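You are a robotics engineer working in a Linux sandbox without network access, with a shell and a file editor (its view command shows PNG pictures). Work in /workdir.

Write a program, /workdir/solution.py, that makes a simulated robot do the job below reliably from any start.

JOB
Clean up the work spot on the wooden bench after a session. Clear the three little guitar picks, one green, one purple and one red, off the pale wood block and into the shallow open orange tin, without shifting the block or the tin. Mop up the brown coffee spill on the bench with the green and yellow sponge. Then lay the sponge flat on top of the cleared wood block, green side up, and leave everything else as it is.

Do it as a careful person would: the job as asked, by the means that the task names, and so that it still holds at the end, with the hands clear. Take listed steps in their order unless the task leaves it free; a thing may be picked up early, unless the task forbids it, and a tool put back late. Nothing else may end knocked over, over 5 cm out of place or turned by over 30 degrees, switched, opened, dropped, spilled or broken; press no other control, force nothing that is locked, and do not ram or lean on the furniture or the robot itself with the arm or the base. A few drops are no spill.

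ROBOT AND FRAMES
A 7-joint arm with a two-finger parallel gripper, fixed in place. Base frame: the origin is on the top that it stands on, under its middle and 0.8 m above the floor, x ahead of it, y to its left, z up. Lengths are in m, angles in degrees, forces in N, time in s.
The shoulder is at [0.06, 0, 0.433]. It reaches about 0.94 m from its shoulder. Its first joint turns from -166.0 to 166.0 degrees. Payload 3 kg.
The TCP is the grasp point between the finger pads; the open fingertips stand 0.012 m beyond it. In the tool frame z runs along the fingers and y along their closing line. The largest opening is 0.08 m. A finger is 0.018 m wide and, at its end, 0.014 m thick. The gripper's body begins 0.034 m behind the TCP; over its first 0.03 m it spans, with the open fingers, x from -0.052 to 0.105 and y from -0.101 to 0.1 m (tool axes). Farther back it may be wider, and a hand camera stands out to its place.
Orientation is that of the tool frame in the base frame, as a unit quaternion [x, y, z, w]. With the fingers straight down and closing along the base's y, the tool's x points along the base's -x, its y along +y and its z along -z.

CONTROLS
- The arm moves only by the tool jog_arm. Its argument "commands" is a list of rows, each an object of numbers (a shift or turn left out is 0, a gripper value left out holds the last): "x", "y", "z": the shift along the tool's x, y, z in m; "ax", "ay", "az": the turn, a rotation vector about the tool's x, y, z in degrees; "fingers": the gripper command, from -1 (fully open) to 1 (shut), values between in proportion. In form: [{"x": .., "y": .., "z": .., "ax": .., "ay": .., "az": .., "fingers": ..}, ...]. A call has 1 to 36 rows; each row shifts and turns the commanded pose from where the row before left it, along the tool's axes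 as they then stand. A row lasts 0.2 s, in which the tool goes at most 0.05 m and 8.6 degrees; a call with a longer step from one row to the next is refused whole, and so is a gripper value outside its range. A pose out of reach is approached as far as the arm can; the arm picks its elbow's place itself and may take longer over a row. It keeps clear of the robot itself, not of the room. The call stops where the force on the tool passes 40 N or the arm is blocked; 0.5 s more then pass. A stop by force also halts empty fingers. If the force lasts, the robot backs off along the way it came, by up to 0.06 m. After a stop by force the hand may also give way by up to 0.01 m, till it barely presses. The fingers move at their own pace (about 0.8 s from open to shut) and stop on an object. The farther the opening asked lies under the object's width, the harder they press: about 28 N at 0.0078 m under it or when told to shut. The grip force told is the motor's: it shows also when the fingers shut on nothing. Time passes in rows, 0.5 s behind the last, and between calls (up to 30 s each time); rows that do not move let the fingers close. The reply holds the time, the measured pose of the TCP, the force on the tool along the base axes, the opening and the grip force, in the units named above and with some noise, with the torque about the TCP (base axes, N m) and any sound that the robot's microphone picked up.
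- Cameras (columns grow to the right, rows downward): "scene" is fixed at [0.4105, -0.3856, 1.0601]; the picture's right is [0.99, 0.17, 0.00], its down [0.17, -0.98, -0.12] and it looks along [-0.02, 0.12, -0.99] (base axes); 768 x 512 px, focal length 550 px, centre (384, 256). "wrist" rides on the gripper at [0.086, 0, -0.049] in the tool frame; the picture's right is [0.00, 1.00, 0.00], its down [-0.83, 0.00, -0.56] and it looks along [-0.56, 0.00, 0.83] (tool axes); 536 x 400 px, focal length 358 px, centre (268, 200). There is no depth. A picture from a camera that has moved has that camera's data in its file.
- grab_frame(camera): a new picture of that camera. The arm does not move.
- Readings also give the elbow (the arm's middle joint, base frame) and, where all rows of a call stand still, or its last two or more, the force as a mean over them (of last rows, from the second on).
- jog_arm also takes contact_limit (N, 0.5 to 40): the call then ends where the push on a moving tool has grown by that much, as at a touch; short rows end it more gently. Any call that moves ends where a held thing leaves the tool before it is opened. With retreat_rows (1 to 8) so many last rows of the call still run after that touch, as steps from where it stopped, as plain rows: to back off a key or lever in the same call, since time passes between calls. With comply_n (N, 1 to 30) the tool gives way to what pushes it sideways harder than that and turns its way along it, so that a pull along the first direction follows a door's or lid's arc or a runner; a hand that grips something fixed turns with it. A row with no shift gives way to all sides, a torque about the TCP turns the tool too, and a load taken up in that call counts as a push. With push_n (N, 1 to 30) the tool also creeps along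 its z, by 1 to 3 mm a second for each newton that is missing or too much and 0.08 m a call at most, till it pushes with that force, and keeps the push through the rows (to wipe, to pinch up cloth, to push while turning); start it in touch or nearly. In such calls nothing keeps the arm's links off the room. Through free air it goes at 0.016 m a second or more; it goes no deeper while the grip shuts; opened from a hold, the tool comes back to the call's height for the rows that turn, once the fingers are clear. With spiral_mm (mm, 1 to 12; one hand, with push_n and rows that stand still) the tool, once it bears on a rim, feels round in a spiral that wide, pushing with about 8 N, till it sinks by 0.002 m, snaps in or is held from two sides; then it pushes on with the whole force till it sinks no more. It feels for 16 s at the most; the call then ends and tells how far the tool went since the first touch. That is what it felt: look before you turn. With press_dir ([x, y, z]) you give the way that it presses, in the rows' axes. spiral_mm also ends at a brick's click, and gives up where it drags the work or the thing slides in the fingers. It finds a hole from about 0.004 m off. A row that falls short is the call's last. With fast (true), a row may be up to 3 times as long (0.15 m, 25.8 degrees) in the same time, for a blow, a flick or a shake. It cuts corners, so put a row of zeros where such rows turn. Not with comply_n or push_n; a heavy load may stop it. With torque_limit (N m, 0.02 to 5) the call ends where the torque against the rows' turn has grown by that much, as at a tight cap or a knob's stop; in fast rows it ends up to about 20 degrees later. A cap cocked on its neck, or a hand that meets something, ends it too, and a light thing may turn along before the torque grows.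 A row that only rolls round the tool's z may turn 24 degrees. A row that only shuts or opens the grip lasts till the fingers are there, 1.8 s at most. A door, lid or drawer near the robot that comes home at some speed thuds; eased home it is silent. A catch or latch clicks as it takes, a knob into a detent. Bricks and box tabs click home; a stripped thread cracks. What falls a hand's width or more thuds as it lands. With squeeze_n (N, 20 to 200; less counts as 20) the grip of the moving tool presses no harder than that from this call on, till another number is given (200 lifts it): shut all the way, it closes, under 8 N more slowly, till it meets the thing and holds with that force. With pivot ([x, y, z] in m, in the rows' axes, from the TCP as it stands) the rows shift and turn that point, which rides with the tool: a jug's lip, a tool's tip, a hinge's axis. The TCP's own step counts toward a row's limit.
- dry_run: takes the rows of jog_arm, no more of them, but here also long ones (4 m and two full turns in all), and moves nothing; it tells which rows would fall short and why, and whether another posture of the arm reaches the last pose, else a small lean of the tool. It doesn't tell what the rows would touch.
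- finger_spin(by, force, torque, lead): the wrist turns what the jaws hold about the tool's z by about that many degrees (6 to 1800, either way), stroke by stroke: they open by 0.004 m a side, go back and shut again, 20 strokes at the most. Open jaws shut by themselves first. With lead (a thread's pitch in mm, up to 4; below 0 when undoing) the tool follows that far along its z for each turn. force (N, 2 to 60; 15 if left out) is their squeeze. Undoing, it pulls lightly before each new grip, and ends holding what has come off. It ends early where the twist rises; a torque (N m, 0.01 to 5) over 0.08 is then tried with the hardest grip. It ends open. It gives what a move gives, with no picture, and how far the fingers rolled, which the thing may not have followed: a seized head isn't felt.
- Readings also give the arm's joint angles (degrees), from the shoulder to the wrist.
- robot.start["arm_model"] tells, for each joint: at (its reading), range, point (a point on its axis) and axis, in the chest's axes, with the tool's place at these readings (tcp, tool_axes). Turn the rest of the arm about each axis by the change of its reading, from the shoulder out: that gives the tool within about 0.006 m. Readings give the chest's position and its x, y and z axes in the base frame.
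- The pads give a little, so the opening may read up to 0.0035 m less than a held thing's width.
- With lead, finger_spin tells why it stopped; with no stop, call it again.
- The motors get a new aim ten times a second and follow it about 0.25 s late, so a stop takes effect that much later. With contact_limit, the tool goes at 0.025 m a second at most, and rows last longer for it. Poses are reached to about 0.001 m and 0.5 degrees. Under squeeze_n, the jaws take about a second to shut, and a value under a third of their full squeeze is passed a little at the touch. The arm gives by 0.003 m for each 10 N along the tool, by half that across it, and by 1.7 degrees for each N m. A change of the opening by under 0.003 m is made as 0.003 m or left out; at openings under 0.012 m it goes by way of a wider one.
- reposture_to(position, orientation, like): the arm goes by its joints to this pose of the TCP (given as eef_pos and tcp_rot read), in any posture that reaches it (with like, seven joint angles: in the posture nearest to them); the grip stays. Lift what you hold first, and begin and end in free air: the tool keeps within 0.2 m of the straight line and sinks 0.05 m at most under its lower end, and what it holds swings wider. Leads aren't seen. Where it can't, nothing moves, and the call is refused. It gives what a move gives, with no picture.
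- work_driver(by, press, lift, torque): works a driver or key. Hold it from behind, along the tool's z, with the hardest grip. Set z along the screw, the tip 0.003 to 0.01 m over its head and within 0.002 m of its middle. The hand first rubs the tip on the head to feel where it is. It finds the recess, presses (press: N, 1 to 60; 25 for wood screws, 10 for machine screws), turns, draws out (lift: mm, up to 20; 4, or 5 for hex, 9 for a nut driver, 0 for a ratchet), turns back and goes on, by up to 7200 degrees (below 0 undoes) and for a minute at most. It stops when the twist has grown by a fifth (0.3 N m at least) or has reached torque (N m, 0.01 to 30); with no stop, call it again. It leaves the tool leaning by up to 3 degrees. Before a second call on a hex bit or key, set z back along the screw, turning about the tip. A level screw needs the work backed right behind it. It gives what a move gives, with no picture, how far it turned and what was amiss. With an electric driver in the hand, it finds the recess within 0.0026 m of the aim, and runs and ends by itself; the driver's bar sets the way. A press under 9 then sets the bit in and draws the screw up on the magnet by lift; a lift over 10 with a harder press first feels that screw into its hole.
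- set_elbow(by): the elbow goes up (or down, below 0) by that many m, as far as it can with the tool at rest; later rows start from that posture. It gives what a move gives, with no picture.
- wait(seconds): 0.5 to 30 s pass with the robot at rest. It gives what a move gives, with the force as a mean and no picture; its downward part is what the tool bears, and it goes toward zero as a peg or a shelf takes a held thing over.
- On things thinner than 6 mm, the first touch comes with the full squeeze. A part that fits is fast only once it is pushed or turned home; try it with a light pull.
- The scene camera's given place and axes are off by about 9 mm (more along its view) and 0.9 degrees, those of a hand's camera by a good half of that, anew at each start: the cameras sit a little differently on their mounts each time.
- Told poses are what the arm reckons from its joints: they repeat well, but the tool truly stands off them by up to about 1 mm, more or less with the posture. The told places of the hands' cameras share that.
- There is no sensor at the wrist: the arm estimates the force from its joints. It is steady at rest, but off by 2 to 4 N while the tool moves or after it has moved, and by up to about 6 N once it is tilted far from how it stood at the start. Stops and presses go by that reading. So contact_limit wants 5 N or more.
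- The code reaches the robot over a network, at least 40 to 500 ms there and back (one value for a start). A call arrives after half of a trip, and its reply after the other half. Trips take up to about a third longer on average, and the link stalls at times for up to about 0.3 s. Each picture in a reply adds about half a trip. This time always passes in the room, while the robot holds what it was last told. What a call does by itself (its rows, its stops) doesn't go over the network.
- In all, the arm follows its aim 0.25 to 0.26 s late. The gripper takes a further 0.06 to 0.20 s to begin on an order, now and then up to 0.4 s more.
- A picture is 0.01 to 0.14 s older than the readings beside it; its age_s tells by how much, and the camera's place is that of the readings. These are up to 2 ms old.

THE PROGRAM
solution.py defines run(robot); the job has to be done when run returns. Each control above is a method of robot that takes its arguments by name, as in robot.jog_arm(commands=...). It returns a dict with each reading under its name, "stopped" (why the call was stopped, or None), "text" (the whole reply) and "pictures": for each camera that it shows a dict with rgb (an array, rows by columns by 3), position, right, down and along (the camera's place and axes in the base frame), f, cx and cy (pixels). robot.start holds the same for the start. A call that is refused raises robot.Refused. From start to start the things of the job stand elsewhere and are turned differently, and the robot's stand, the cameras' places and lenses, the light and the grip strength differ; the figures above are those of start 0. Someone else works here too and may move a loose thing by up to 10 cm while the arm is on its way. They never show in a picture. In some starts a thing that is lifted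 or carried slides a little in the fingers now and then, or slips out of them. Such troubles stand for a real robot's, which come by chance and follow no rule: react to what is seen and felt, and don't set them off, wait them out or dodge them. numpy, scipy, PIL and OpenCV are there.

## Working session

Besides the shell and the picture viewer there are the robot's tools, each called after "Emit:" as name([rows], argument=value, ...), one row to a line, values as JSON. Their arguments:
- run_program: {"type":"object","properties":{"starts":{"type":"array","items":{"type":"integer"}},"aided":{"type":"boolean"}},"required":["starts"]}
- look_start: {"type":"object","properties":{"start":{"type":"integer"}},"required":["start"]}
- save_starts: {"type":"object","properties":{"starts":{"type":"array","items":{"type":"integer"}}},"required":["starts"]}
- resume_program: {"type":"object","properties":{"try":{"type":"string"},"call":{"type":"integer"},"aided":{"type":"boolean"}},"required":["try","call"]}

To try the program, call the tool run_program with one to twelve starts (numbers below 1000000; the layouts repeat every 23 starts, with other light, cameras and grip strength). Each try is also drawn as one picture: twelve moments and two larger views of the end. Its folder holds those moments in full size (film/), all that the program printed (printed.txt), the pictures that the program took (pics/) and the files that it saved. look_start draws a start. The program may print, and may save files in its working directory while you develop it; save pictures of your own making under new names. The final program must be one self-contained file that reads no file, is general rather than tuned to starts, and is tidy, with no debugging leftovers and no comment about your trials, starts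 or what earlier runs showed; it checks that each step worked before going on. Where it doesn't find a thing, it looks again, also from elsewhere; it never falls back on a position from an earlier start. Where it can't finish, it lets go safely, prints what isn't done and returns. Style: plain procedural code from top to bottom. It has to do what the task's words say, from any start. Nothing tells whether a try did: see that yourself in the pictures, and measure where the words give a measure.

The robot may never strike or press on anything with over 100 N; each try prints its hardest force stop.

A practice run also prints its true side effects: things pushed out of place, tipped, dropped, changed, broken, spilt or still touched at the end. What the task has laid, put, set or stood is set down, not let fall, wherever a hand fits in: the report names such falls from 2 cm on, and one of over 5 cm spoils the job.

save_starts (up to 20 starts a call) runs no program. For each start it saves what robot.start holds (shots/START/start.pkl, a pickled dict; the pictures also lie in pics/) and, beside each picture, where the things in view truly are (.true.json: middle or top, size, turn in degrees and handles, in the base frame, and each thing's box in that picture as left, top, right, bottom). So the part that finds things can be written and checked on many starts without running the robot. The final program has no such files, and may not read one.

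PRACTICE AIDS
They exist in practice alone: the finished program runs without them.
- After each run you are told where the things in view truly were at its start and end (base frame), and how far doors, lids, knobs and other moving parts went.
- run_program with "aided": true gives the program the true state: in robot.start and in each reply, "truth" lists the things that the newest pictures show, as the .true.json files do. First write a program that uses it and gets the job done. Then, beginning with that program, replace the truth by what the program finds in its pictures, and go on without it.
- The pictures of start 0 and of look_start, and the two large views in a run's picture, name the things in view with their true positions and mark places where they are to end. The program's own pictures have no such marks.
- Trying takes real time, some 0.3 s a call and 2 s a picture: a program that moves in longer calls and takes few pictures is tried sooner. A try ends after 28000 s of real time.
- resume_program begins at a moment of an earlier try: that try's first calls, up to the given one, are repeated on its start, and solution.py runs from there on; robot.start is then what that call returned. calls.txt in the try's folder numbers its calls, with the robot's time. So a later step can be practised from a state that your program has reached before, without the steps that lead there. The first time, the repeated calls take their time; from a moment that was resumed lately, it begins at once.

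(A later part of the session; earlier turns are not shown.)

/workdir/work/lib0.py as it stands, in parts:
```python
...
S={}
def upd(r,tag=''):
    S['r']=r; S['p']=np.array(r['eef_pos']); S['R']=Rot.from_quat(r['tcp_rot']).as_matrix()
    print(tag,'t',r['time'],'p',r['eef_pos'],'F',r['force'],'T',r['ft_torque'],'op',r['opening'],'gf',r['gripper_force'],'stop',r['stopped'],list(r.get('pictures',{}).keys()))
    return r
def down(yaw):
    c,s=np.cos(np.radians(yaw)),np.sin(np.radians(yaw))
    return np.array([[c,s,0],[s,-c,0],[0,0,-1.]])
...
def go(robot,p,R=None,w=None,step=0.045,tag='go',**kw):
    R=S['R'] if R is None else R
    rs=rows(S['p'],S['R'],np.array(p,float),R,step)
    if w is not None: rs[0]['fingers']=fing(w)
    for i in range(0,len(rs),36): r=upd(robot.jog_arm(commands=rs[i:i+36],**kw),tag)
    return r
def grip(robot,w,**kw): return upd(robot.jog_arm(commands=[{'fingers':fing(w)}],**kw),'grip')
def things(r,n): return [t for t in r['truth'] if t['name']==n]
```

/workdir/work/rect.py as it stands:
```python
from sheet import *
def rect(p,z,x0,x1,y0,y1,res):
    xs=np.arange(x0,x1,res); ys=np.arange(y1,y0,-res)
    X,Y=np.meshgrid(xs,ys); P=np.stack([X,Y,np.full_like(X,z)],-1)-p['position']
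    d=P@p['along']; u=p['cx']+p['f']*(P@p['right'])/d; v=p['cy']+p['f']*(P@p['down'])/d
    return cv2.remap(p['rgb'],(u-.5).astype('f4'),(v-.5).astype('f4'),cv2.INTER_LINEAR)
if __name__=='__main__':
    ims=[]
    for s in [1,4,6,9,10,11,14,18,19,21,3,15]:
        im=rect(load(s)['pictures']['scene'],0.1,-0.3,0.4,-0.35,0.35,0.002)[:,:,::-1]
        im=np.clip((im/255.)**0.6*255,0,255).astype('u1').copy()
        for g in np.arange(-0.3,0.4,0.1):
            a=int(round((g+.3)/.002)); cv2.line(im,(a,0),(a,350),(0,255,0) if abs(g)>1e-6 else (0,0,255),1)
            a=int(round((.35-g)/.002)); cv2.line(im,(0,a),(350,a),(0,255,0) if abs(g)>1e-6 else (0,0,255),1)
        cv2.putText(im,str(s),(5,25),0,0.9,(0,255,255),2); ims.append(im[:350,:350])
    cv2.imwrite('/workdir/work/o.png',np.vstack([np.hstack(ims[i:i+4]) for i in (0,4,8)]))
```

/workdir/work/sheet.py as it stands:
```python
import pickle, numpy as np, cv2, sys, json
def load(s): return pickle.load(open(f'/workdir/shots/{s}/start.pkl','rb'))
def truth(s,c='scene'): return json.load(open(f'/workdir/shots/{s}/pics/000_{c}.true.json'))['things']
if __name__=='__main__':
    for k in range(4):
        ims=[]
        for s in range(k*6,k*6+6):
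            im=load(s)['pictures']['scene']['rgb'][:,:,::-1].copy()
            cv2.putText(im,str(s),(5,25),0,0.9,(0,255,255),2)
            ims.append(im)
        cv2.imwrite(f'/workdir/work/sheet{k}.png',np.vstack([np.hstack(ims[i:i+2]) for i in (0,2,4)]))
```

View /workdir/runs/003_start8/film.png

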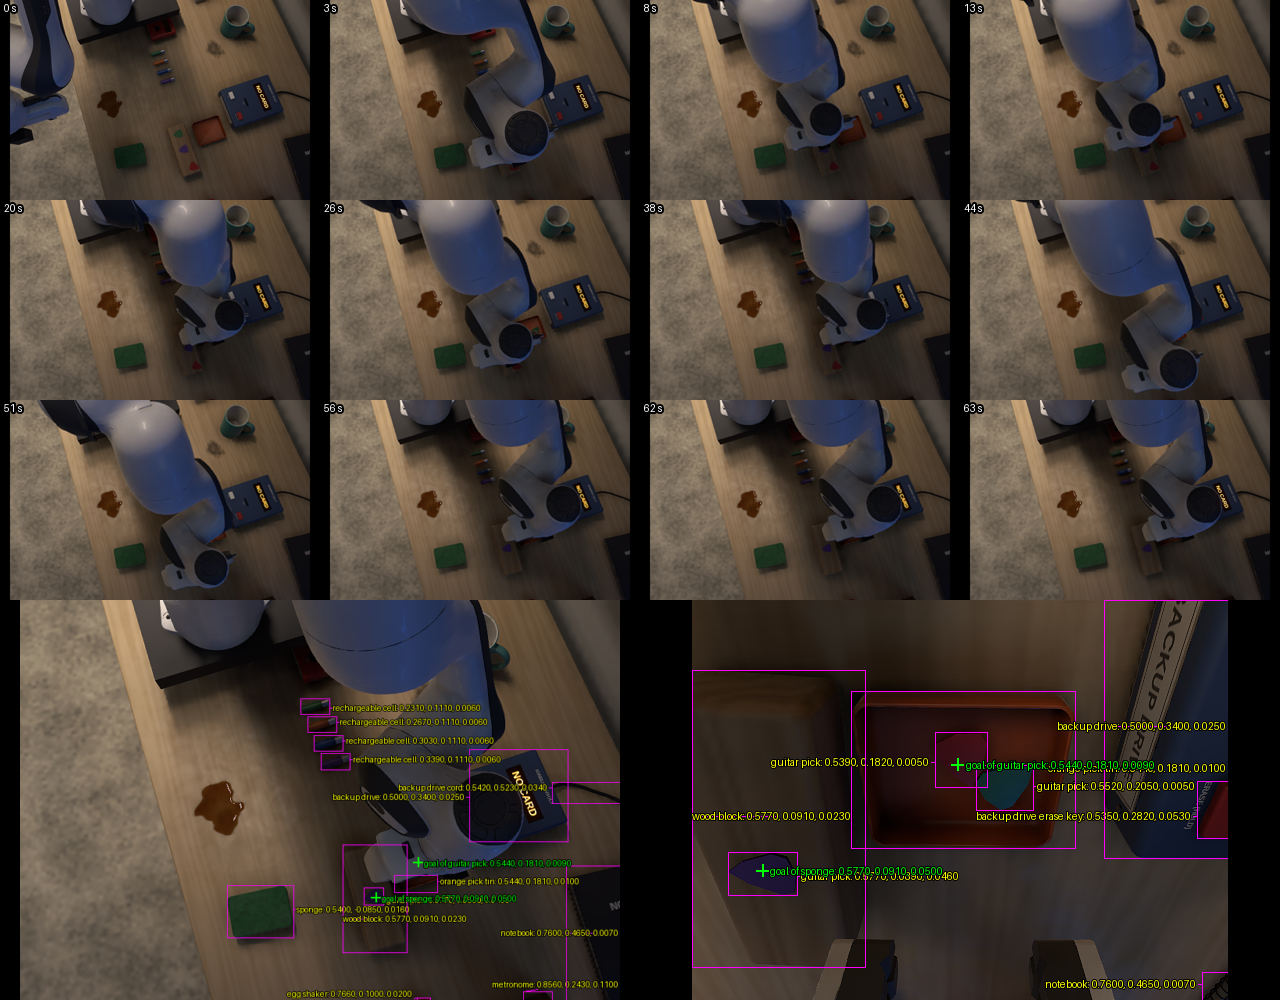

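```bash
cd /workdir; cat > work/mont.py <<'E'
import sys,cv2,numpy as np,glob,os
def mont(files,out,cols=3,gamma=0.6,scale=1):
    ims=[]
    for f in files:
        im=cv2.imread(f); im=(255*(im/255.)**gamma).astype('u1')
        im=cv2.resize(im,None,fx=scale,fy=scale,interpolation=cv2.INTER_AREA if scale<1 else cv2.INTER_CUBIC)
        cv2.putText(im,os.path.basename(f)[:-4],(5,18),0,0.55,(0,255,255),1); ims.append(im)
    h=max(i.shape[0] for i in ims); w=max(i.shape[1] for i in ims)
    ims=[cv2.copyMakeBorder(i,0,h-i.shape[0],0,w-i.shape[1],0) for i in ims]
    while len(ims)%cols: ims.append(ims[0]*0)
    cv2.imwrite(out,np.vstack([np.hstack(ims[i:i+cols]) for i in range(0,len(ims),cols)]))
if __name__=='__main__':
    d=sys.argv[1]; cols=int(sys.argv[2]); sc=float(sys.argv[3])
    fs=[]
    for n in sys.argv[4:]: fs+=sorted(glob.glob(f'{d}/{n}*.png'))
    mont(fs,'/workdir/work/o.png',cols,scale=sc)
E
python3 work/mont.py runs/003_start8/pics 3 1 002 005 011 013 016 046 052 054 056
```

```text
(no output)
```

View /workdir/work/o.png

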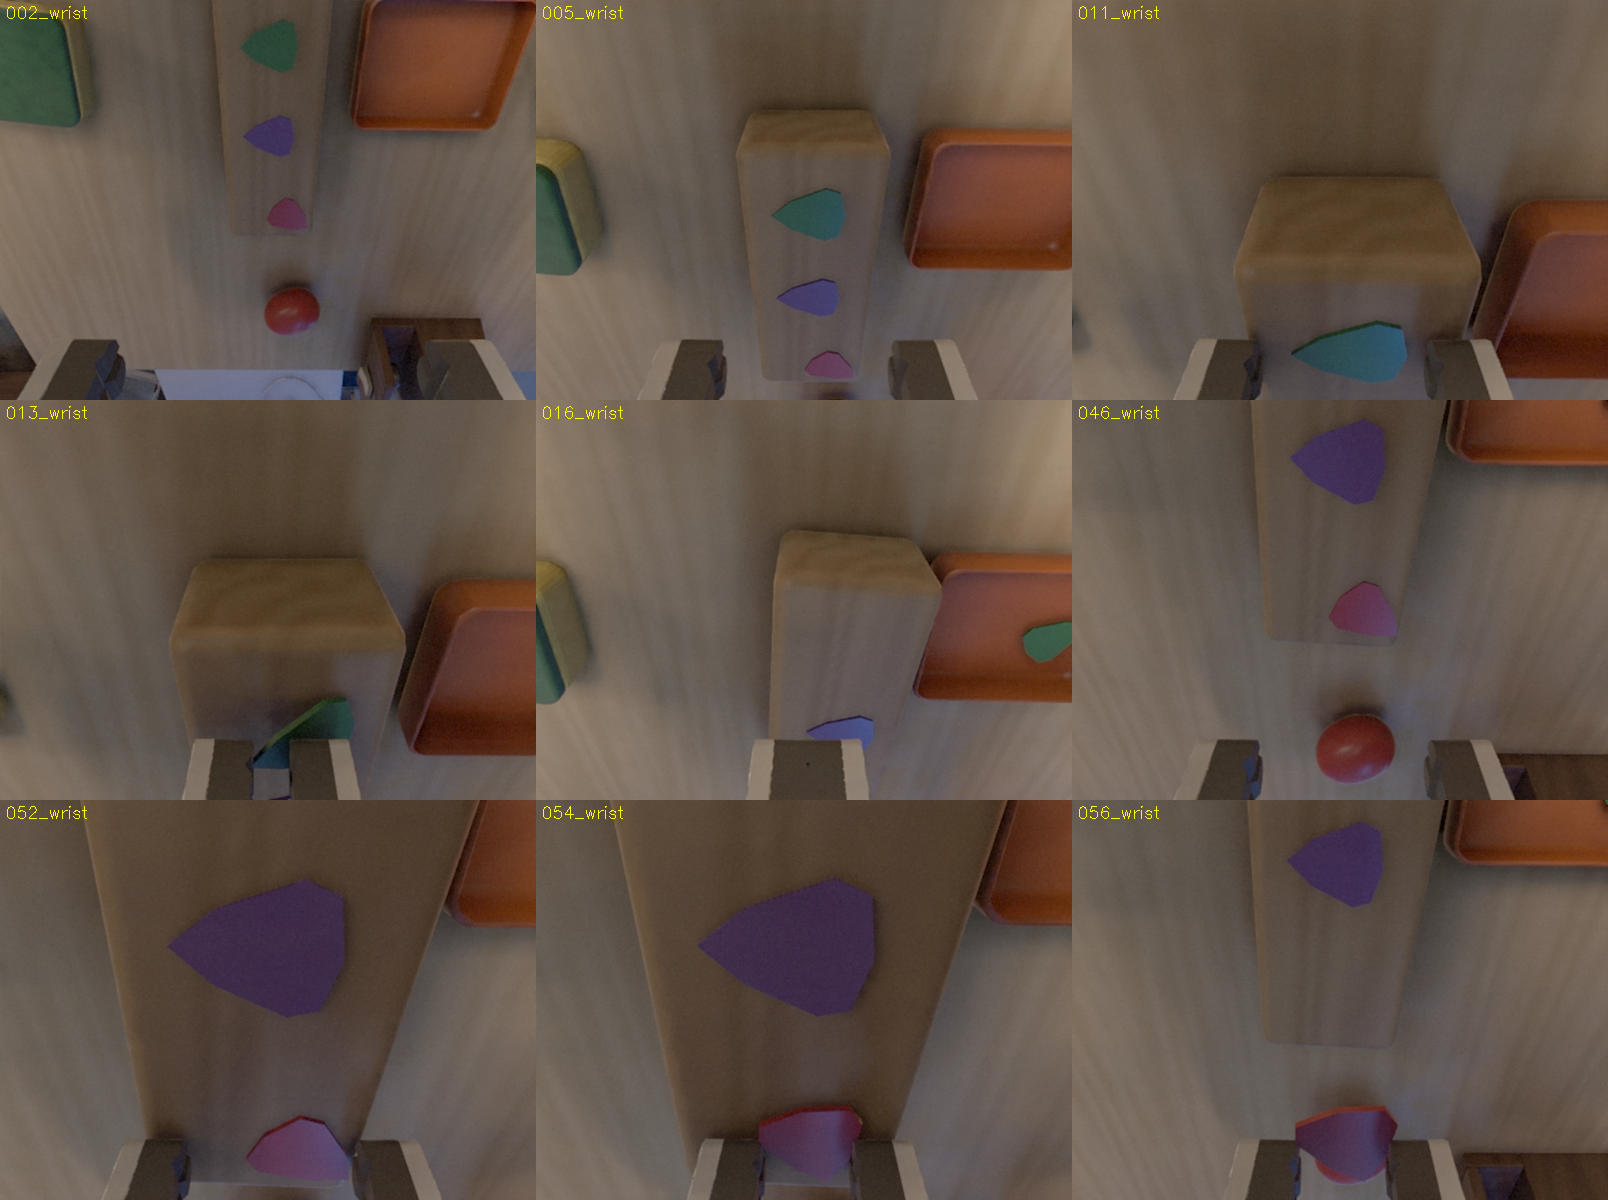

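```bash
cd /workdir/work; cat >> rect.py <<'E'
def loadpic(f):
    p=json.load(open(f+'.json')); p={k:(np.array(v) if isinstance(v,list) else v) for k,v in p.items()}
    p['rgb']=cv2.imread(f+'.png')[:,:,::-1].copy(); return p
E
python3 - <<'E'
from rect import *
p=loadpic('/workdir/runs/003_start8/pics/052_wrist')
res=0.0001
im=rect(p,0.047,0.55,0.61,0.06,0.12,res)
f=im.astype(float); m=((f[...,2]-f[...,1])>8).astype('u1')
m=cv2.morphologyEx(m,cv2.MORPH_OPEN,np.ones((5,5)))
cs,_=cv2.findContours(m,0,1); c=max(cs,key=cv2.contourArea)
M=cv2.moments(c); cx,cy=M['m10']/M['m00'],M['m01']/M['m00']
print(0.55+cx*res,0.12-cy*res,M['m00']*.01)
ap=cv2.approxPolyDP(cv2.convexHull(c),3,True)[:,0]
P=(ap-[cx,cy])*[0.1,-0.1]; a=np.radians(5); P=P@np.array([[np.cos(a),np.sin(a)],[-np.sin(a),np.cos(a)]]); print(P.round(1))
im=(255*(im/255.)**.5).astype('u1')[:,:,::-1].copy(); cv2.polylines(im,[ap],True,(0,255,0)); 
q=cv2.imread('/workdir/runs/003_start8/pics/011_wrist.png')[300:400,100:440]; q=cv2.resize((255*(q/255.)**.5).astype('u1'),None,fx=3,fy=3,interpolation=cv2.INTER_CUBIC)
q2=cv2.imread('/workdir/runs/003_start8/pics/056_wrist.png')[300:400,100:440]; q2=cv2.resize((255*(q2/255.)**.5).astype('u1'),None,fx=3,fy=3,interpolation=cv2.INTER_CUBIC)
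cv2.imwrite('o.png',np.hstack([im[:600],np.vstack([q,q2])]))
for t in range(0,180,5):
    d=np.array([np.cos(np.radians(t)),np.sin(np.radians(t))]); w=P@d; print(t,round(w.max()-w.min(),1),end='; ')
E
```

```text
0.5806600694444445 0.09303373847255797 595.6800000000001
[[  0.5  13.6]
 [ 11.9  10.9]
 [ 14.1   4.2]
 [  7.8 -10.3]
 [  0.6 -18.3]
 [ -0.4 -18.9]
 [ -7.9 -10.5]
 [-14.1   4.6]
 [-11.7  10.9]]
0 28.2; 5 28.1; 10 27.7; 15 27.2; 20 26.7; 25 27.0; 30 27.9; 35 28.5; 40 28.9; 45 29.9; 50 30.8; 55 31.6; 60 32.1; 65 32.3; 70 32.3; 75 32.1; 80 32.2; 85 32.5; 90 32.5; 95 32.3; 100 31.9; 105 31.7; 110 31.9; 115 31.8; 120 31.5; 125 31.0; 130 30.3; 135 29.4; 140 28.5; 145 28.1; 150 27.4; 155 26.6; 160 26.7; 165 27.4; 170 27.9; 175 28.2; 
```

View /workdir/work/o.png

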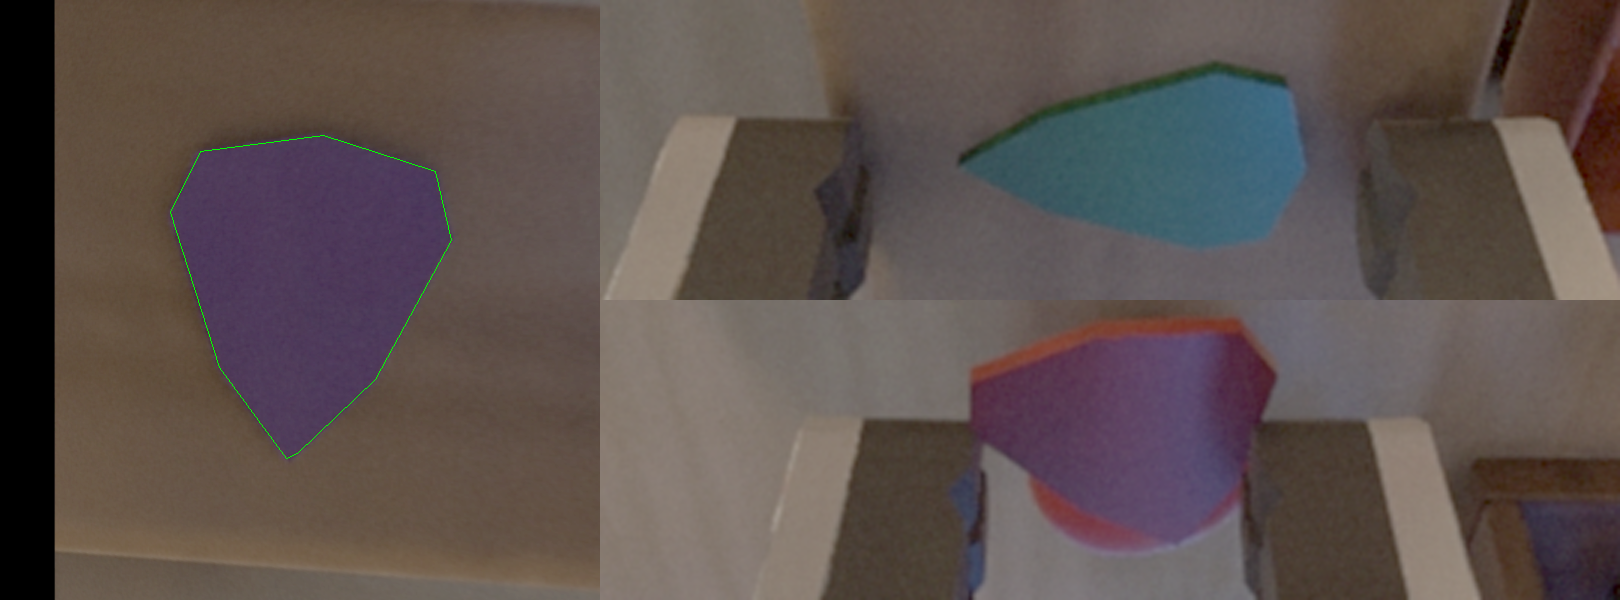

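```bash
cd /workdir; sed -i "s/^    print(tag,'t'.*/    if tag!='go' or r['stopped']: print(tag,'t',r['time'],'p',r['eef_pos'],'F',r['force'],'op',r['opening'],'gf',r['gripper_force'],(r['stopped'] or '')[:50])/" work/lib0.py
cat work/lib0.py - > solution.py <<'E'
PICK=np.array([(0,12.55),(10.9,10.05),(13,4.05),(7.25,-9.6),(0,-17.45),(-7.25,-9.6),(-13,4.05),(-10.9,10.05)])/1000
def near(r,p): return min(things(r,'guitar pick'),key=lambda t:np.linalg.norm(np.array(t['centre'])[:2]-p[:2]))
def run(robot):
    upd(robot.start); T=robot.start
    home=np.array([0.524,0.08])
    go(robot,[0.53,0.08,0.12],down(180)); r=robot.grab_frame(camera='wrist')
    for al,de,dz in [(23,.002,0),(23,.003,0),(-23,.004,0),(23,.003,.0006),(0,.003,0),(45,.003,0),(70,.003,0),(90,.003,0),(110,.003,0),(23,.006,0),(23,0.003,0.0012)]:
        pk=near(r,home); a=np.radians(pk['yaw']); Rz=np.array([[np.cos(a),-np.sin(a)],[np.sin(a),np.cos(a)]])
        V=(PICK-[0,-0.00245])@Rz.T+pk['centre'][:2]; cen=np.array([0,0.00245])@Rz.T+pk['centre'][:2]
        d=np.radians(pk['yaw']+al); n=np.array([np.cos(d),np.sin(d)]); w=V@n; W=w.max()-w.min()
        c=cen+n*((w.max()+w.min())/2-cen@n)
        yaw=(pk['yaw']+al+90-90)%180+90
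        print('TRIAL',al,de,dz,pk['centre'],pk['yaw'],pk['tilt'],'W',round(W,4),'yaw',yaw)
        go(robot,[c[0],c[1],0.075],down(yaw),w=W+0.008)
        go(robot,[c[0],c[1],0.062],down(yaw))
        go(robot,[c[0],c[1],0.052],down(yaw),step=0.001,contact_limit=5,tag='touch')
        if dz: go(robot,S['p']+[0,0,dz],tag='up')
        grip(robot,W-de)
        r=go(robot,[c[0],c[1],0.085],down(yaw),step=0.01,tag='lift')
        q=near(r,home); print('   reply',q['centre'],q['yaw'],q['tilt'])
        r=robot.grab_frame(camera='wrist'); q=near(r,home); print('   held',q['centre'],q['yaw'],q['tilt'], things(r,'wood block')[0]['centre'])
        go(robot,[home[0],home[1],0.075],down(180))
        go(robot,[home[0],home[1],0.060],down(180))
        grip(robot,W+0.008)
        r=go(robot,[home[0],home[1],0.09],down(180))
        r=robot.grab_frame(camera='wrist')
E
```

```text
(no output)
```

Emit:
run_program(starts=[8], aided=true)

```text
start 8: the program ran to its end; ended at 156 s after 125 calls; force stops 0; side effects: none; picture: runs/004_start8/film.png
truly, at the start (base frame, m): guitar pick middle [0.526, 0.078, 0.046], turned 0.0 degrees; orange pick tin middle [0.544, 0.181, 0.01], turned 0.0 degrees; guitar pick middle [0.576, 0.078, 0.046], turned 0.0 degrees; guitar pick middle [0.636, 0.093, 0.046], turned 145.0 degrees; sponge middle [0.54, -0.085, 0.016]; wood block middle [0.576, 0.08, 0.023], turned 0.0 degrees
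truly, at the end (base frame, m): guitar pick middle [0.523, 0.08, 0.046], turned -112.0 degrees; orange pick tin middle [0.544, 0.181, 0.01], turned 0.0 degrees; guitar pick middle [0.575, 0.078, 0.046], turned 0.0 degrees; guitar pick middle [0.635, 0.093, 0.046], turned 144.0 degrees; sponge middle [0.54, -0.085, 0.016]; wood block middle [0.575, 0.08, 0.023], turned 0.0 degrees; backup drive erase key middle [0.535, 0.282, 0.053], slid to -0.0 (shut 0.0, open 0.002); backup drive copy key middle [0.465, 0.282, 0.053], slid to -0.0 (shut 0.0, open 0.002); egg shaker middle [0.766, 0.1, 0.02], turned 30.0 degrees; backup drive middle [0.5, 0.34, 0.025], turned 0.0 degrees; rechargeable cell middle [0.267, 0.111, 0.006], turned 0.0 degrees; metronome middle [0.856, 0.243, 0.11], turned 0.0 degrees; mug middle [0.24, 0.4, 0.048], turned 40.0 degrees; backup drive cord middle [0.542, 0.523, 0.034]
truly, parts that move: backup drive erase key slides from 0 (shut) to 2 (open) mm: -0 at the start, -0 to -0 on the way, -0 at the end; backup drive copy key slides from 0 (shut) to 2 (open) mm: -0 at the start, -0 to -0 on the way, -0 at the end; cell tester test key slides from 0 (shut) to 2 (open) mm: -0 at the start, -0 to -0 on the way, -0 at the end
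 p [0.5186, 0.0722, 0.0572] F [-0.2, -0.9, 0.1] op 0.0289 gf 11.1 
lift t 94.8 p [0.5185, 0.0723, 0.0852] F [-1.9, -0.2, 0.1] op 0.0289 gf 10.7 
   reply [0.518, 0.075, 0.074] 109.0 1
   held [0.518, 0.075, 0.074] 109.0 1 [0.576, 0.08, 0.023]
grip t 100.8 p [0.5241, 0.0797, 0.0602] F [-0.9, -0.2, 0.3] op 0.0377 gf 0.1 
TRIAL 90 0.003 0 [0.521, 0.08, 0.046] -167.0 0 W 0.03 yaw 193.0
touch t 106.9 p [0.5212, 0.0799, 0.0573] F [-0.3, -0.7, -1.0] op 0.0377 gf 0.0 stopped in row 8: the force on the tool changed by
grip t 108.0 p [0.5212, 0.0799, 0.0573] F [-0.3, -0.4, -1.2] op 0.0292 gf 14.3 
lift t 109.4 p [0.5204, 0.0805, 0.0844] F [-1.6, -0.3, -1.9] op 0.0292 gf 13.9 
   reply [0.52, 0.08, 0.073] -167.0 0
   held [0.521, 0.08, 0.074] -167.0 0 [0.576, 0.08, 0.023]
grip t 113.1 p [0.5243, 0.0798, 0.0597] F [-1.1, 1.1, 1.0] op 0.0385 gf 0.1 
TRIAL 110 0.003 0 [0.525, 0.079, 0.046] 180.0 0 W 0.0296 yaw 200.0
touch t 119.2 p [0.5247, 0.0779, 0.057] F [-1.0, 3.5, 0.5] op 0.0385 gf 0.1 stopped in row 8: the force on the tool changed by
grip t 120.3 p [0.5247, 0.0778, 0.057] F [-1.1, 3.2, 0.0] op 0.0292 gf 11.5 
lift t 121.8 p [0.5242, 0.0784, 0.0848] F [0.0, 0.4, -0.6] op 0.0292 gf 11.4 
   reply [0.524, 0.079, 0.073] 179.0 0
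   held [0.524, 0.079, 0.073] 179.0 0 [0.576, 0.08, 0.023]
grip t 125.7 p [0.5237, 0.0802, 0.0604] F [-1.0, 0.2, 0.8] op 0.0381 gf 0.1 
TRIAL 23 0.006 0 [0.524, 0.081, 0.046] 159.0 0 W 0.0244 yaw 92.0
touch t 133.6 p [0.5212, 0.079, 0.0572] F [0.2, -1.0, 0.6] op 0.0318 gf 0.1 stopped in row 8: the force on the tool changed by
grip t 135.3 p [0.5213, 0.079, 0.0574] F [0.4, -1.0, 0.1] op 0.0233 gf 22.1 
lift t 136.7 p [0.5207, 0.0789, 0.0851] F [-0.8, -0.7, -0.9] op 0.0233 gf 22.3 
   reply [0.523, 0.081, 0.073] 160.0 0
   held [0.523, 0.08, 0.073] 160.0 0 [0.575, 0.08, 0.023]
grip t 142.2 p [0.5235, 0.079, 0.0603] F [0.6, 0.9, -0.2] op 0.0322 gf 0.0 
TRIAL 23 0.003 0.0012 [0.522, 0.081, 0.046] -112.0 0 W 0.0244 yaw 181.0
touch t 147.9 p [0.5245, 0.0787, 0.057] F [-2.1, 0.5, 0.2] op 0.0322 gf 0.1 stopped in row 8: the force on the tool changed by
up t 148.8 p [0.5246, 0.0789, 0.0581] F [-1.9, 0.4, -0.4] op 0.0322 gf 0.0 
grip t 150.0 p [0.5247, 0.0789, 0.0586] F [-2.1, 1.5, 0.7] op 0.0215 gf 0.0 
lift t 151.4 p [0.5236, 0.0775, 0.0849] F [-0.8, 0.9, -1.0] op 0.0215 gf 0.0 
   reply [0.523, 0.08, 0.046] -112.0 0
   held [0.523, 0.08, 0.046] -112.0 0 [0.575, 0.08, 0.023]
grip t 154.9 p [0.5245, 0.08, 0.0593] F [-0.2, -0.1, -0.5] op 0.0322 gf 0.1
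```

```bash
cd /workdir; d=$(ls -d runs/* | tail -1); echo $d; cut -c1-150 $d/printed.txt
```

```text
runs/004_start8
 t 0.0 p [0.4158, -0.2505, 0.2941] F [0.0, 0.0, 0.0] op 0.0799 gf 0.1 
TRIAL 23 0.002 0 [0.526, 0.078, 0.046] 0.0 0 W 0.0244 yaw 113.0
touch t 8.6 p [0.5276, 0.0811, 0.0572] F [-0.4, 0.2, -0.7] op 0.0318 gf 0.1 stopped in row 7: the force on the tool changed by
grip t 10.2 p [0.5276, 0.081, 0.0573] F [-0.6, 0.1, -0.7] op 0.0237 gf 6.7 
lift t 11.6 p [0.5276, 0.0812, 0.0848] F [0.1, -0.7, -1.2] op 0.0237 gf 6.1 
   reply [0.526, 0.078, 0.073] 0.0 0
   held [0.526, 0.078, 0.073] 0.0 0 [0.576, 0.08, 0.023]
grip t 16.6 p [0.5238, 0.0799, 0.0601] F [-0.9, -1.1, -0.1] op 0.0329 gf 0.1 
TRIAL 23 0.003 0 [0.526, 0.077, 0.046] 67.0 0 W 0.0244 yaw 180.0
touch t 22.2 p [0.5243, 0.0798, 0.0575] F [-0.4, 0.4, -0.7] op 0.0329 gf 0.0 stopped in row 7: the force on the tool changed by
grip t 23.3 p [0.5241, 0.0799, 0.0575] F [-0.5, 1.1, -0.6] op 0.0237 gf 13.3 
lift t 24.7 p [0.5235, 0.0791, 0.0848] F [-0.1, 0.2, -2.2] op 0.0237 gf 12.9 
   reply [0.525, 0.076, 0.073] 68.0 1
   held [0.525, 0.076, 0.073] 68.0 1 [0.576, 0.08, 0.023]
grip t 28.2 p [0.5243, 0.0805, 0.0597] F [0.5, -0.7, -0.1] op 0.0326 gf 0.1 
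TRIAL -23 0.004 0 [0.526, 0.077, 0.046] 68.0 0 W 0.0244 yaw 135.0
touch t 34.8 p [0.5229, 0.0766, 0.0573] F [-0.4, 0.4, -0.6] op 0.0326 gf 0.3 stopped in row 7: the force on the tool changed by
grip t 36.0 p [0.522, 0.0768, 0.0574] F [-0.3, 0.7, -0.5] op 0.0233 gf 14.5 
lift t 37.3 p [0.5229, 0.077, 0.0847] F [-1.8, 1.0, -0.8] op 0.0233 gf 14.0 
   reply [0.525, 0.078, 0.073] 67.0 0
   held [0.526, 0.078, 0.073] 67.0 0 [0.576, 0.08, 0.023]
grip t 41.8 p [0.5247, 0.0799, 0.0604] F [-1.7, 0.7, -0.5] op 0.0326 gf 0.0 
TRIAL 23 0.003 0.0006 [0.526, 0.082, 0.046] 113.0 0 W 0.0244 yaw 226.0
touch t 48.7 p [0.5223, 0.0825, 0.0573] F [-2.9, -0.3, -0.1] op 0.0326 gf 0.1 stopped in row 9: the force on the tool changed by
up t 49.7 p [0.5225, 0.0825, 0.0574] F [-2.7, -0.5, -0.4] op 0.0326 gf 0.0 
grip t 50.9 p [0.5227, 0.0822, 0.0586] F [-2.4, -0.3, 2.0] op 0.0215 gf 0.2 
lift t 52.2 p [0.5223, 0.0823, 0.0838] F [-1.5, 1.0, -1.3] op 0.0215 gf 0.0 
   reply [0.526, 0.083, 0.046] 115.0 0
   held [0.526, 0.083, 0.046] 115.0 0 [0.576, 0.08, 0.023]
grip t 57.0 p [0.5238, 0.0804, 0.0599] F [-2.2, 0.4, -1.0] op 0.0326 gf 0.2 
TRIAL 0 0.003 0 [0.526, 0.083, 0.046] 115.0 0 W 0.026 yaw 205.0
touch t 63.5 p [0.5237, 0.0819, 0.0573] F [0.7, 0.9, 1.0] op 0.0326 gf 0.0 stopped in row 9: the force on the tool changed by
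grip t 64.6 p [0.5237, 0.0819, 0.0573] F [0.9, 1.0, 0.7] op 0.0248 gf 8.5 
lift t 66.0 p [0.5237, 0.0818, 0.085] F [-1.5, 1.3, 0.5] op 0.0248 gf 8.9 
   reply [0.525, 0.083, 0.074] 120.0 4
   held [0.525, 0.083, 0.074] 120.0 4 [0.576, 0.08, 0.023]
grip t 70.2 p [0.5248, 0.08, 0.0603] F [-2.6, 1.2, 0.7] op 0.034 gf 0.1 
TRIAL 45 0.003 0 [0.526, 0.08, 0.046] 95.0 0 W 0.0272 yaw 230.0
touch t 77.2 p [0.5226, 0.0806, 0.0573] F [-0.3, 0.0, 0.0] op 0.034 gf 0.0 stopped in row 9: the force on the tool changed by
grip t 78.6 p [0.5226, 0.0806, 0.0573] F [-0.6, 0.1, 0.2] op 0.0241 gf 0.2 
lift t 80.1 p [0.5225, 0.08, 0.0853] F [-0.1, 1.4, 0.1] op 0.0241 gf 0.0 
   reply [0.519, 0.073, 0.046] 117.0 0
   held [0.519, 0.073, 0.046] 117.0 0 [0.576, 0.08, 0.023]
grip t 84.8 p [0.5243, 0.08, 0.06] F [0.9, 0.0, -0.1] op 0.0352 gf 0.2 
TRIAL 70 0.003 0 [0.519, 0.073, 0.046] 117.0 0 W 0.0296 yaw 97.0
touch t 92.3 p [0.5186, 0.0722, 0.0571] F [0.3, -0.5, 0.4] op 0.0381 gf 0.0 stopped in row 7: the force on the tool changed by
grip t 93.5 p [0.5186, 0.0722, 0.0572] F [-0.2, -0.9, 0.1] op 0.0289 gf 11.1 
lift t 94.8 p [0.5185, 0.0723, 0.0852] F [-1.9, -0.2, 0.1] op 0.0289 gf 10.7 
   reply [0.518, 0.075, 0.074] 109.0 1
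   held [0.518, 0.075, 0.074] 109.0 1 [0.576, 0.08, 0.023]
grip t 100.8 p [0.5241, 0.0797, 0.0602] F [-0.9, -0.2, 0.3] op 0.0377 gf 0.1 
TRIAL 90 0.003 0 [0.521, 0.08, 0.046] -167.0 0 W 0.03 yaw 193.0
touch t 106.9 p [0.5212, 0.0799, 0.0573] F [-0.3, -0.7, -1.0] op 0.0377 gf 0.0 stopped in row 8: the force on the tool changed by
grip t 108.0 p [0.5212, 0.0799, 0.0573] F [-0.3, -0.4, -1.2] op 0.0292 gf 14.3 
lift t 109.4 p [0.5204, 0.0805, 0.0844] F [-1.6, -0.3, -1.9] op 0.0292 gf 13.9 
   reply [0.52, 0.08, 0.073] -167.0 0
   held [0.521, 0.08, 0.074] -167.0 0 [0.576, 0.08, 0.023]
grip t 113.1 p [0.5243, 0.0798, 0.0597] F [-1.1, 1.1, 1.0] op 0.0385 gf 0.1 
TRIAL 110 0.003 0 [0.525, 0.079, 0.046] 180.0 0 W 0.0296 yaw 200.0
touch t 119.2 p [0.5247, 0.0779, 0.057] F [-1.0, 3.5, 0.5] op 0.0385 gf 0.1 stopped in row 8: the force on the tool changed by
grip t 120.3 p [0.5247, 0.0778, 0.057] F [-1.1, 3.2, 0.0] op 0.0292 gf 11.5 
lift t 121.8 p [0.5242, 0.0784, 0.0848] F [0.0, 0.4, -0.6] op 0.0292 gf 11.4 
   reply [0.524, 0.079, 0.073] 179.0 0
   held [0.524, 0.079, 0.073] 179.0 0 [0.576, 0.08, 0.023]
grip t 125.7 p [0.5237, 0.0802, 0.0604] F [-1.0, 0.2, 0.8] op 0.0381 gf 0.1 
TRIAL 23 0.006 0 [0.524, 0.081, 0.046] 159.0 0 W 0.0244 yaw 92.0
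touch t 133.6 p [0.5212, 0.079, 0.0572] F [0.2, -1.0, 0.6] op 0.0318 gf 0.1 stopped in row 8: the force on the tool changed by
grip t 135.3 p [0.5213, 0.079, 0.0574] F [0.4, -1.0, 0.1] op 0.0233 gf 22.1 
lift t 136.7 p [0.5207, 0.0789, 0.0851] F [-0.8, -0.7, -0.9] op 0.0233 gf 22.3 
   reply [0.523, 0.081, 0.073] 160.0 0
   held [0.523, 0.08, 0.073] 160.0 0 [0.575, 0.08, 0.023]
grip t 142.2 p [0.5235, 0.079, 0.0603] F [0.6, 0.9, -0.2] op 0.0322 gf 0.0 
TRIAL 23 0.003 0.0012 [0.522, 0.081, 0.046] -112.0 0 W 0.0244 yaw 181.0
touch t 147.9 p [0.5245, 0.0787, 0.057] F [-2.1, 0.5, 0.2] op 0.0322 gf 0.1 stopped in row 8: the force on the tool changed by
up t 148.8 p [0.5246, 0.0789, 0.0581] F [-1.9, 0.4, -0.4] op 0.0322 gf 0.0 
grip t 150.0 p [0.5247, 0.0789, 0.0586] F [-2.1, 1.5, 0.7] op 0.0215 gf 0.0 
lift t 151.4 p [0.5236, 0.0775, 0.0849] F [-0.8, 0.9, -1.0] op 0.0215 gf 0.0 
   reply [0.523, 0.08, 0.046] -112.0 0
   held [0.523, 0.08, 0.046] -112.0 0 [0.575, 0.08, 0.023]
grip t 154.9 p [0.5245, 0.08, 0.0593] F [-0.2, -0.1, -0.5] op 0.0322 gf 0.1 
```

```bash
cd /workdir; cat work/lib0.py - > solution.py <<'E'
def onplane(p,u,v,z):
    d=p['along']+p['right']*(u-p['cx'])/p['f']+p['down']*(v-p['cy'])/p['f']; return p['position']+d*(z-p['position'][2])/d[2]
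def run(robot):
    upd(robot.start); T=robot.start
    sp=onplane(T['pictures']['scene'],255,264,0); print('spill',sp)
    s=things(T,'sponge')[0]; c=np.array(s['centre']); yaw=83.6+0
    go(robot,[sp[0],sp[1],0.16],down(0)) if 0 else None
    go(robot,[c[0],c[1],0.15],down(yaw)); robot.grab_frame(camera='wrist')
    go(robot,[c[0],c[1],0.022],down(yaw),tag='dn'); robot.grab_frame(camera='wrist')
    for w in (0.06,0.056,0.052,0.048): grip(robot,w)
    r=robot.grab_frame(camera='wrist'); print(things(r,'sponge'))
    r=go(robot,[c[0],c[1],0.12],down(yaw),tag='up'); print(things(r,'sponge'))
    robot.grab_frame(camera='wrist')
    go(robot,[sp[0],sp[1]-0.0,0.12],down(yaw)); robot.grab_frame(camera='wrist')
    go(robot,[sp[0],sp[1],0.035],down(yaw),tag='dn')
    r=go(robot,[sp[0],sp[1],0.012],down(yaw),step=0.002,contact_limit=5,tag='touch'); print(things(r,'sponge'))
    upd(robot.wait(seconds=1),'wait')
    go(robot,[sp[0],sp[1]-0.06,0.12],down(yaw)) if 0 else None
    z=S['p'][2]
    def look():
        p=S['p'].copy()
        go(robot,[p[0],p[1],0.1],down(yaw)); go(robot,[sp[0],sp[1]-0.09,0.13],down(yaw)); r=robot.grab_frame(camera='wrist'); print(things(r,'sponge'))
    look()
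    go(robot,[sp[0]-0.05,sp[1],0.05],down(yaw)); go(robot,[sp[0]-0.05,sp[1],z+0.002],down(yaw),tag='dn')
    r=go(robot,[sp[0]+0.05,sp[1],S['p'][2]],down(yaw),step=0.01,push_n=5,tag='wipe'); print(r['text']); print(things(r,'sponge'))
    look()
    go(robot,[sp[0]+0.05,sp[1],0.05],down(yaw)); go(robot,[sp[0]+0.05,sp[1],z+0.002],down(yaw),tag='dn')
    r=go(robot,[sp[0]-0.05,sp[1],S['p'][2]],down(yaw),step=0.01,push_n=8,tag='wipe'); print(things(r,'sponge'))
    r=go(robot,[sp[0]+0.05,sp[1],S['p'][2]],down(yaw),step=0.01,push_n=8,tag='wipe'); print(things(r,'sponge'))
    look()
    b=things(T,'wood block')[0]['centre']
    go(robot,[c[0],c[1],0.12],down(180)); robot.grab_frame(camera='scene')
    go(robot,[c[0],c[1],0.035],down(180),tag='dn')
    r=go(robot,[c[0],c[1],0.012],down(180),step=0.002,contact_limit=5,tag='touch')
    grip(robot,0.08); r=go(robot,[c[0],c[1],0.12],down(180));r=robot.grab_frame(camera='wrist'); print(things(r,'sponge'))
E
```

```text
(no output)
```

Emit:
run_program(starts=[8], aided=true)

```text
start 8: the program ran to its end; ended at 54 s after 39 calls; force stops 0; side effects: none; picture: runs/005_start8/film.png
truly, at the start (base frame, m): guitar pick middle [0.526, 0.078, 0.046], turned 0.0 degrees; orange pick tin middle [0.544, 0.181, 0.01], turned 0.0 degrees; guitar pick middle [0.576, 0.078, 0.046], turned 0.0 degrees; guitar pick middle [0.636, 0.093, 0.046], turned 145.0 degrees; sponge middle [0.54, -0.085, 0.016]; wood block middle [0.576, 0.08, 0.023], turned 0.0 degrees
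truly, at the end (base frame, m): guitar pick middle [0.526, 0.078, 0.046], turned 0.0 degrees; orange pick tin middle [0.544, 0.181, 0.01], turned 0.0 degrees; guitar pick middle [0.576, 0.078, 0.046], turned 0.0 degrees; guitar pick middle [0.636, 0.093, 0.046], turned 145.0 degrees; sponge middle [0.54, -0.085, 0.016]; wood block middle [0.576, 0.08, 0.023], turned 0.0 degrees; rechargeable cell middle [0.339, 0.111, 0.006], turned 0.0 degrees; egg shaker middle [0.766, 0.1, 0.02], turned 30.0 degrees; rechargeable cell middle [0.303, 0.111, 0.006], turned 0.0 degrees; rechargeable cell middle [0.267, 0.111, 0.006], turned 0.0 degrees; backup drive erase key middle [0.535, 0.282, 0.053], slid to -0.0 (shut 0.0, open 0.002); backup drive copy key middle [0.465, 0.282, 0.053], slid to -0.0 (shut 0.0, open 0.002); rechargeable cell middle [0.231, 0.111, 0.006], turned 0.0 degrees; backup drive middle [0.5, 0.34, 0.025], turned 0.0 degrees
truly, parts that move: backup drive erase key slides from 0 (shut) to 2 (open) mm: -0 at the start, -0 to -0 on the way, -0 at the end; backup drive copy key slides from 0 (shut) to 2 (open) mm: -0 at the start, -0 to -0 on the way, -0 at the end; cell tester test key slides from 0 (shut) to 2 (open) mm: -0 at the start, -0 to -0 on the way, -0 at the end
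: 'sponge', 'centre': [0.345, -0.195, 0.124], 'corners': [[0.32, -0.148, 0.111], [0.31, -0.236, 0.111], [0.37, -0.243, 0.111], [0.38, -0.155, 0.111]], 'top_z': 0.14}]
dn t 25.4 p [0.2956, -0.1055, 0.0236] F [-0.5, 0.9, 0.3] op 0.0481 gf 5.2 
wipe t 28.2 p [0.395, -0.1046, 0.02] F [-3.9, 0.3, 4.6] op 0.0485 gf 5.8 
time: 28.2
eef_pos: [0.395, -0.1046, 0.02]
tcp_rot: [0.746, 0.666, -0.001, 0.001]
force: [-3.9, 0.3, 4.6]
ft_torque: [0.09, -0.14, -0.06]
opening: 0.0485
gripper_force: 5.8
joint angles: [-18.7, 40.7, 4.0, 152.0, 12.6, -13.0, 68.4]
elbow: [0.316, -0.0812, 0.619]
joints allow a turn about the tool's z of: [120.0, -360.0]
chest position: [-0.0, 0.0001, 0.4328]
chest axes: [[1.0, 0.0, 0.0], [0.0, 1.0, 0.0], [0.0, 0.0, 1.0]]
[{'name': 'sponge', 'centre': [0.394, -0.104, 0.016], 'corners': [[0.369, -0.057, 0.004], [0.359, -0.145, 0.004], [0.42, -0.152, 0.029], [0.43, -0.064, 0.029]], 'top_z': 0.032}]
[{'name': 'sponge', 'centre': [0.345, -0.196, 0.122], 'corners': [[0.32, -0.149, 0.109], [0.31, -0.236, 0.134], [0.371, -0.243, 0.134], [0.381, -0.156, 0.109]], 'top_z': 0.138}]
dn t 33.4 p [0.3955, -0.1049, 0.0232] F [-0.2, -0.6, -0.9] op 0.0481 gf 5.3 
wipe t 37.3 p [0.2985, -0.1053, 0.0182] F [-0.4, 0.6, 3.5] op 0.0496 gf 4.4 stopped in row 11: the held thing left the tool; t
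[{'name': 'sponge', 'centre': [0.299, -0.105, 0.016], 'corners': [[0.273, -0.059, 0.029], [0.263, -0.145, 0.029], [0.324, -0.153, 0.003], [0.334, -0.065, 0.003]], 'top_z': 0.033}]
wipe t 40.1 p [0.3938, -0.1059, 0.0161] F [-5.2, -0.6, 7.3] op 0.0485 gf 5.7 
[{'name': 'sponge', 'centre': [0.392, -0.106, 0.016], 'corners': [[0.367, -0.058, 0.004], [0.357, -0.146, 0.004], [0.418, -0.153, 0.029], [0.428, -0.066, 0.028]], 'top_z': 0.033}]
go t 41.3 p [0.3941, -0.1054, 0.0889] F [-0.6, 0.0, -0.1] op 0.0481 gf 5.6 stopped in row 2: the held thing left the tool; th
[{'name': 'sponge', 'centre': [0.345, -0.195, 0.124], 'corners': [[0.32, -0.147, 0.137], [0.31, -0.235, 0.137], [0.37, -0.242, 0.112], [0.381, -0.155, 0.137]], 'top_z': 0.141}]
dn t 48.0 p [0.5408, -0.0849, 0.0357] F [-1.3, 0.1, -1.3] op 0.0481 gf 5.7 
touch t 51.0 p [0.54, -0.0845, 0.018] F [0.0, 0.1, 1.3] op 0.0481 gf 5.4 stopped in row 11: the force on the tool changed b
grip t 52.4 p [0.5396, -0.0844, 0.0177] F [-0.2, -0.1, -1.4] op 0.0799 gf 0.0 
[{'name': 'sponge', 'centre': [0.54, -0.085, 0.016], 'corners': [[0.585, -0.055, 0.029], [0.495, -0.055, 0.029], [0.496, -0.115, 0.029], [0.585, -0.115, 0.029]], 'top_z': 0.032}]
```

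```bash
cd /workdir; d=$(ls -d runs/* | tail -1); echo $d; head -32 $d/printed.txt | cut -c1-220; python3 work/mont.py $d/pics 4 0.7 00[1-9] 0[1-9]
```

```text
runs/005_start8
 t 0.0 p [0.4158, -0.2505, 0.2941] F [0.0, 0.0, 0.0] op 0.0799 gf 0.1 
spill [ 0.34539135 -0.10525995  0.        ]
dn t 5.0 p [0.5413, -0.0854, 0.0226] F [-1.3, -0.2, -0.1] op 0.0799 gf 0.1 
grip t 6.8 p [0.5408, -0.0853, 0.0226] F [-1.5, -0.7, -0.9] op 0.0607 gf 1.7 
grip t 8.0 p [0.5408, -0.0853, 0.0227] F [-1.6, -0.6, -0.4] op 0.0555 gf 3.2 
grip t 9.1 p [0.5408, -0.0853, 0.0228] F [-1.6, -0.5, -0.4] op 0.0518 gf 4.9 stopped in row 1: the held thing left the tool; th
grip t 10.2 p [0.5408, -0.0853, 0.0229] F [-1.5, -0.5, -0.3] op 0.0481 gf 5.0 
[{'name': 'sponge', 'centre': [0.541, -0.085, 0.016], 'corners': [[0.515, -0.038, 0.003], [0.505, -0.125, 0.003], [0.566, -0.132, 0.003], [0.576, -0.045, 0.003]], 'top_z': 0.032}]
up t 12.0 p [0.5398, -0.0848, 0.1199] F [-1.0, 1.4, -0.7] op 0.0481 gf 5.3 
[{'name': 'sponge', 'centre': [0.54, -0.085, 0.113], 'corners': [[0.514, -0.038, 0.1], [0.504, -0.125, 0.1], [0.565, -0.132, 0.1], [0.575, -0.045, 0.1]], 'top_z': 0.13}]
dn t 15.8 p [0.3459, -0.1059, 0.0342] F [-1.7, -0.9, -0.4] op 0.0481 gf 5.3 
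touch t 18.4 p [0.3463, -0.1054, 0.0209] F [-1.2, 0.3, 2.7] op 0.0485 gf 6.1 stopped in row 9: the force on the tool changed by
[{'name': 'sponge', 'centre': [0.346, -0.105, 0.016], 'corners': [[0.321, -0.058, 0.003], [0.311, -0.146, 0.003], [0.372, -0.152, 0.029], [0.381, -0.065, 0.003]], 'top_z': 0.032}]
wait t 20.2 p [0.3463, -0.1054, 0.0209] F [-1.3, 0.3, 2.9] op 0.0485 gf 5.9 
[{'name': 'sponge', 'centre': [0.345, -0.195, 0.124], 'corners': [[0.32, -0.148, 0.111], [0.31, -0.236, 0.111], [0.37, -0.243, 0.111], [0.38, -0.155, 0.111]], 'top_z': 0.14}]
dn t 25.4 p [0.2956, -0.1055, 0.0236] F [-0.5, 0.9, 0.3] op 0.0481 gf 5.2 
wipe t 28.2 p [0.395, -0.1046, 0.02] F [-3.9, 0.3, 4.6] op 0.0485 gf 5.8 
time: 28.2
eef_pos: [0.395, -0.1046, 0.02]
tcp_rot: [0.746, 0.666, -0.001, 0.001]
force: [-3.9, 0.3, 4.6]
ft_torque: [0.09, -0.14, -0.06]
opening: 0.0485
gripper_force: 5.8
joint angles: [-18.7, 40.7, 4.0, 152.0, 12.6, -13.0, 68.4]
elbow: [0.316, -0.0812, 0.619]
joints allow a turn about the tool's z of: [120.0, -360.0]
chest position: [-0.0, 0.0001, 0.4328]
chest axes: [[1.0, 0.0, 0.0], [0.0, 1.0, 0.0], [0.0, 0.0, 1.0]]
[{'name': 'sponge', 'centre': [0.394, -0.104, 0.016], 'corners': [[0.369, -0.057, 0.004], [0.359, -0.145, 0.004], [0.42, -0.152, 0.029], [0.43, -0.064, 0.029]], 'top_z': 0.032}]
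[{'name': 'sponge', 'centre': [0.345, -0.196, 0.122], 'corners': [[0.32, -0.149, 0.109], [0.31, -0.236, 0.134], [0.371, -0.243, 0.134], [0.381, -0.156, 0.109]], 'top_z': 0.138}]
dn t 33.4 p [0.3955, -0.1049, 0.0232] F [-0.2, -0.6, -0.9] op 0.0481 gf 5.3 
```

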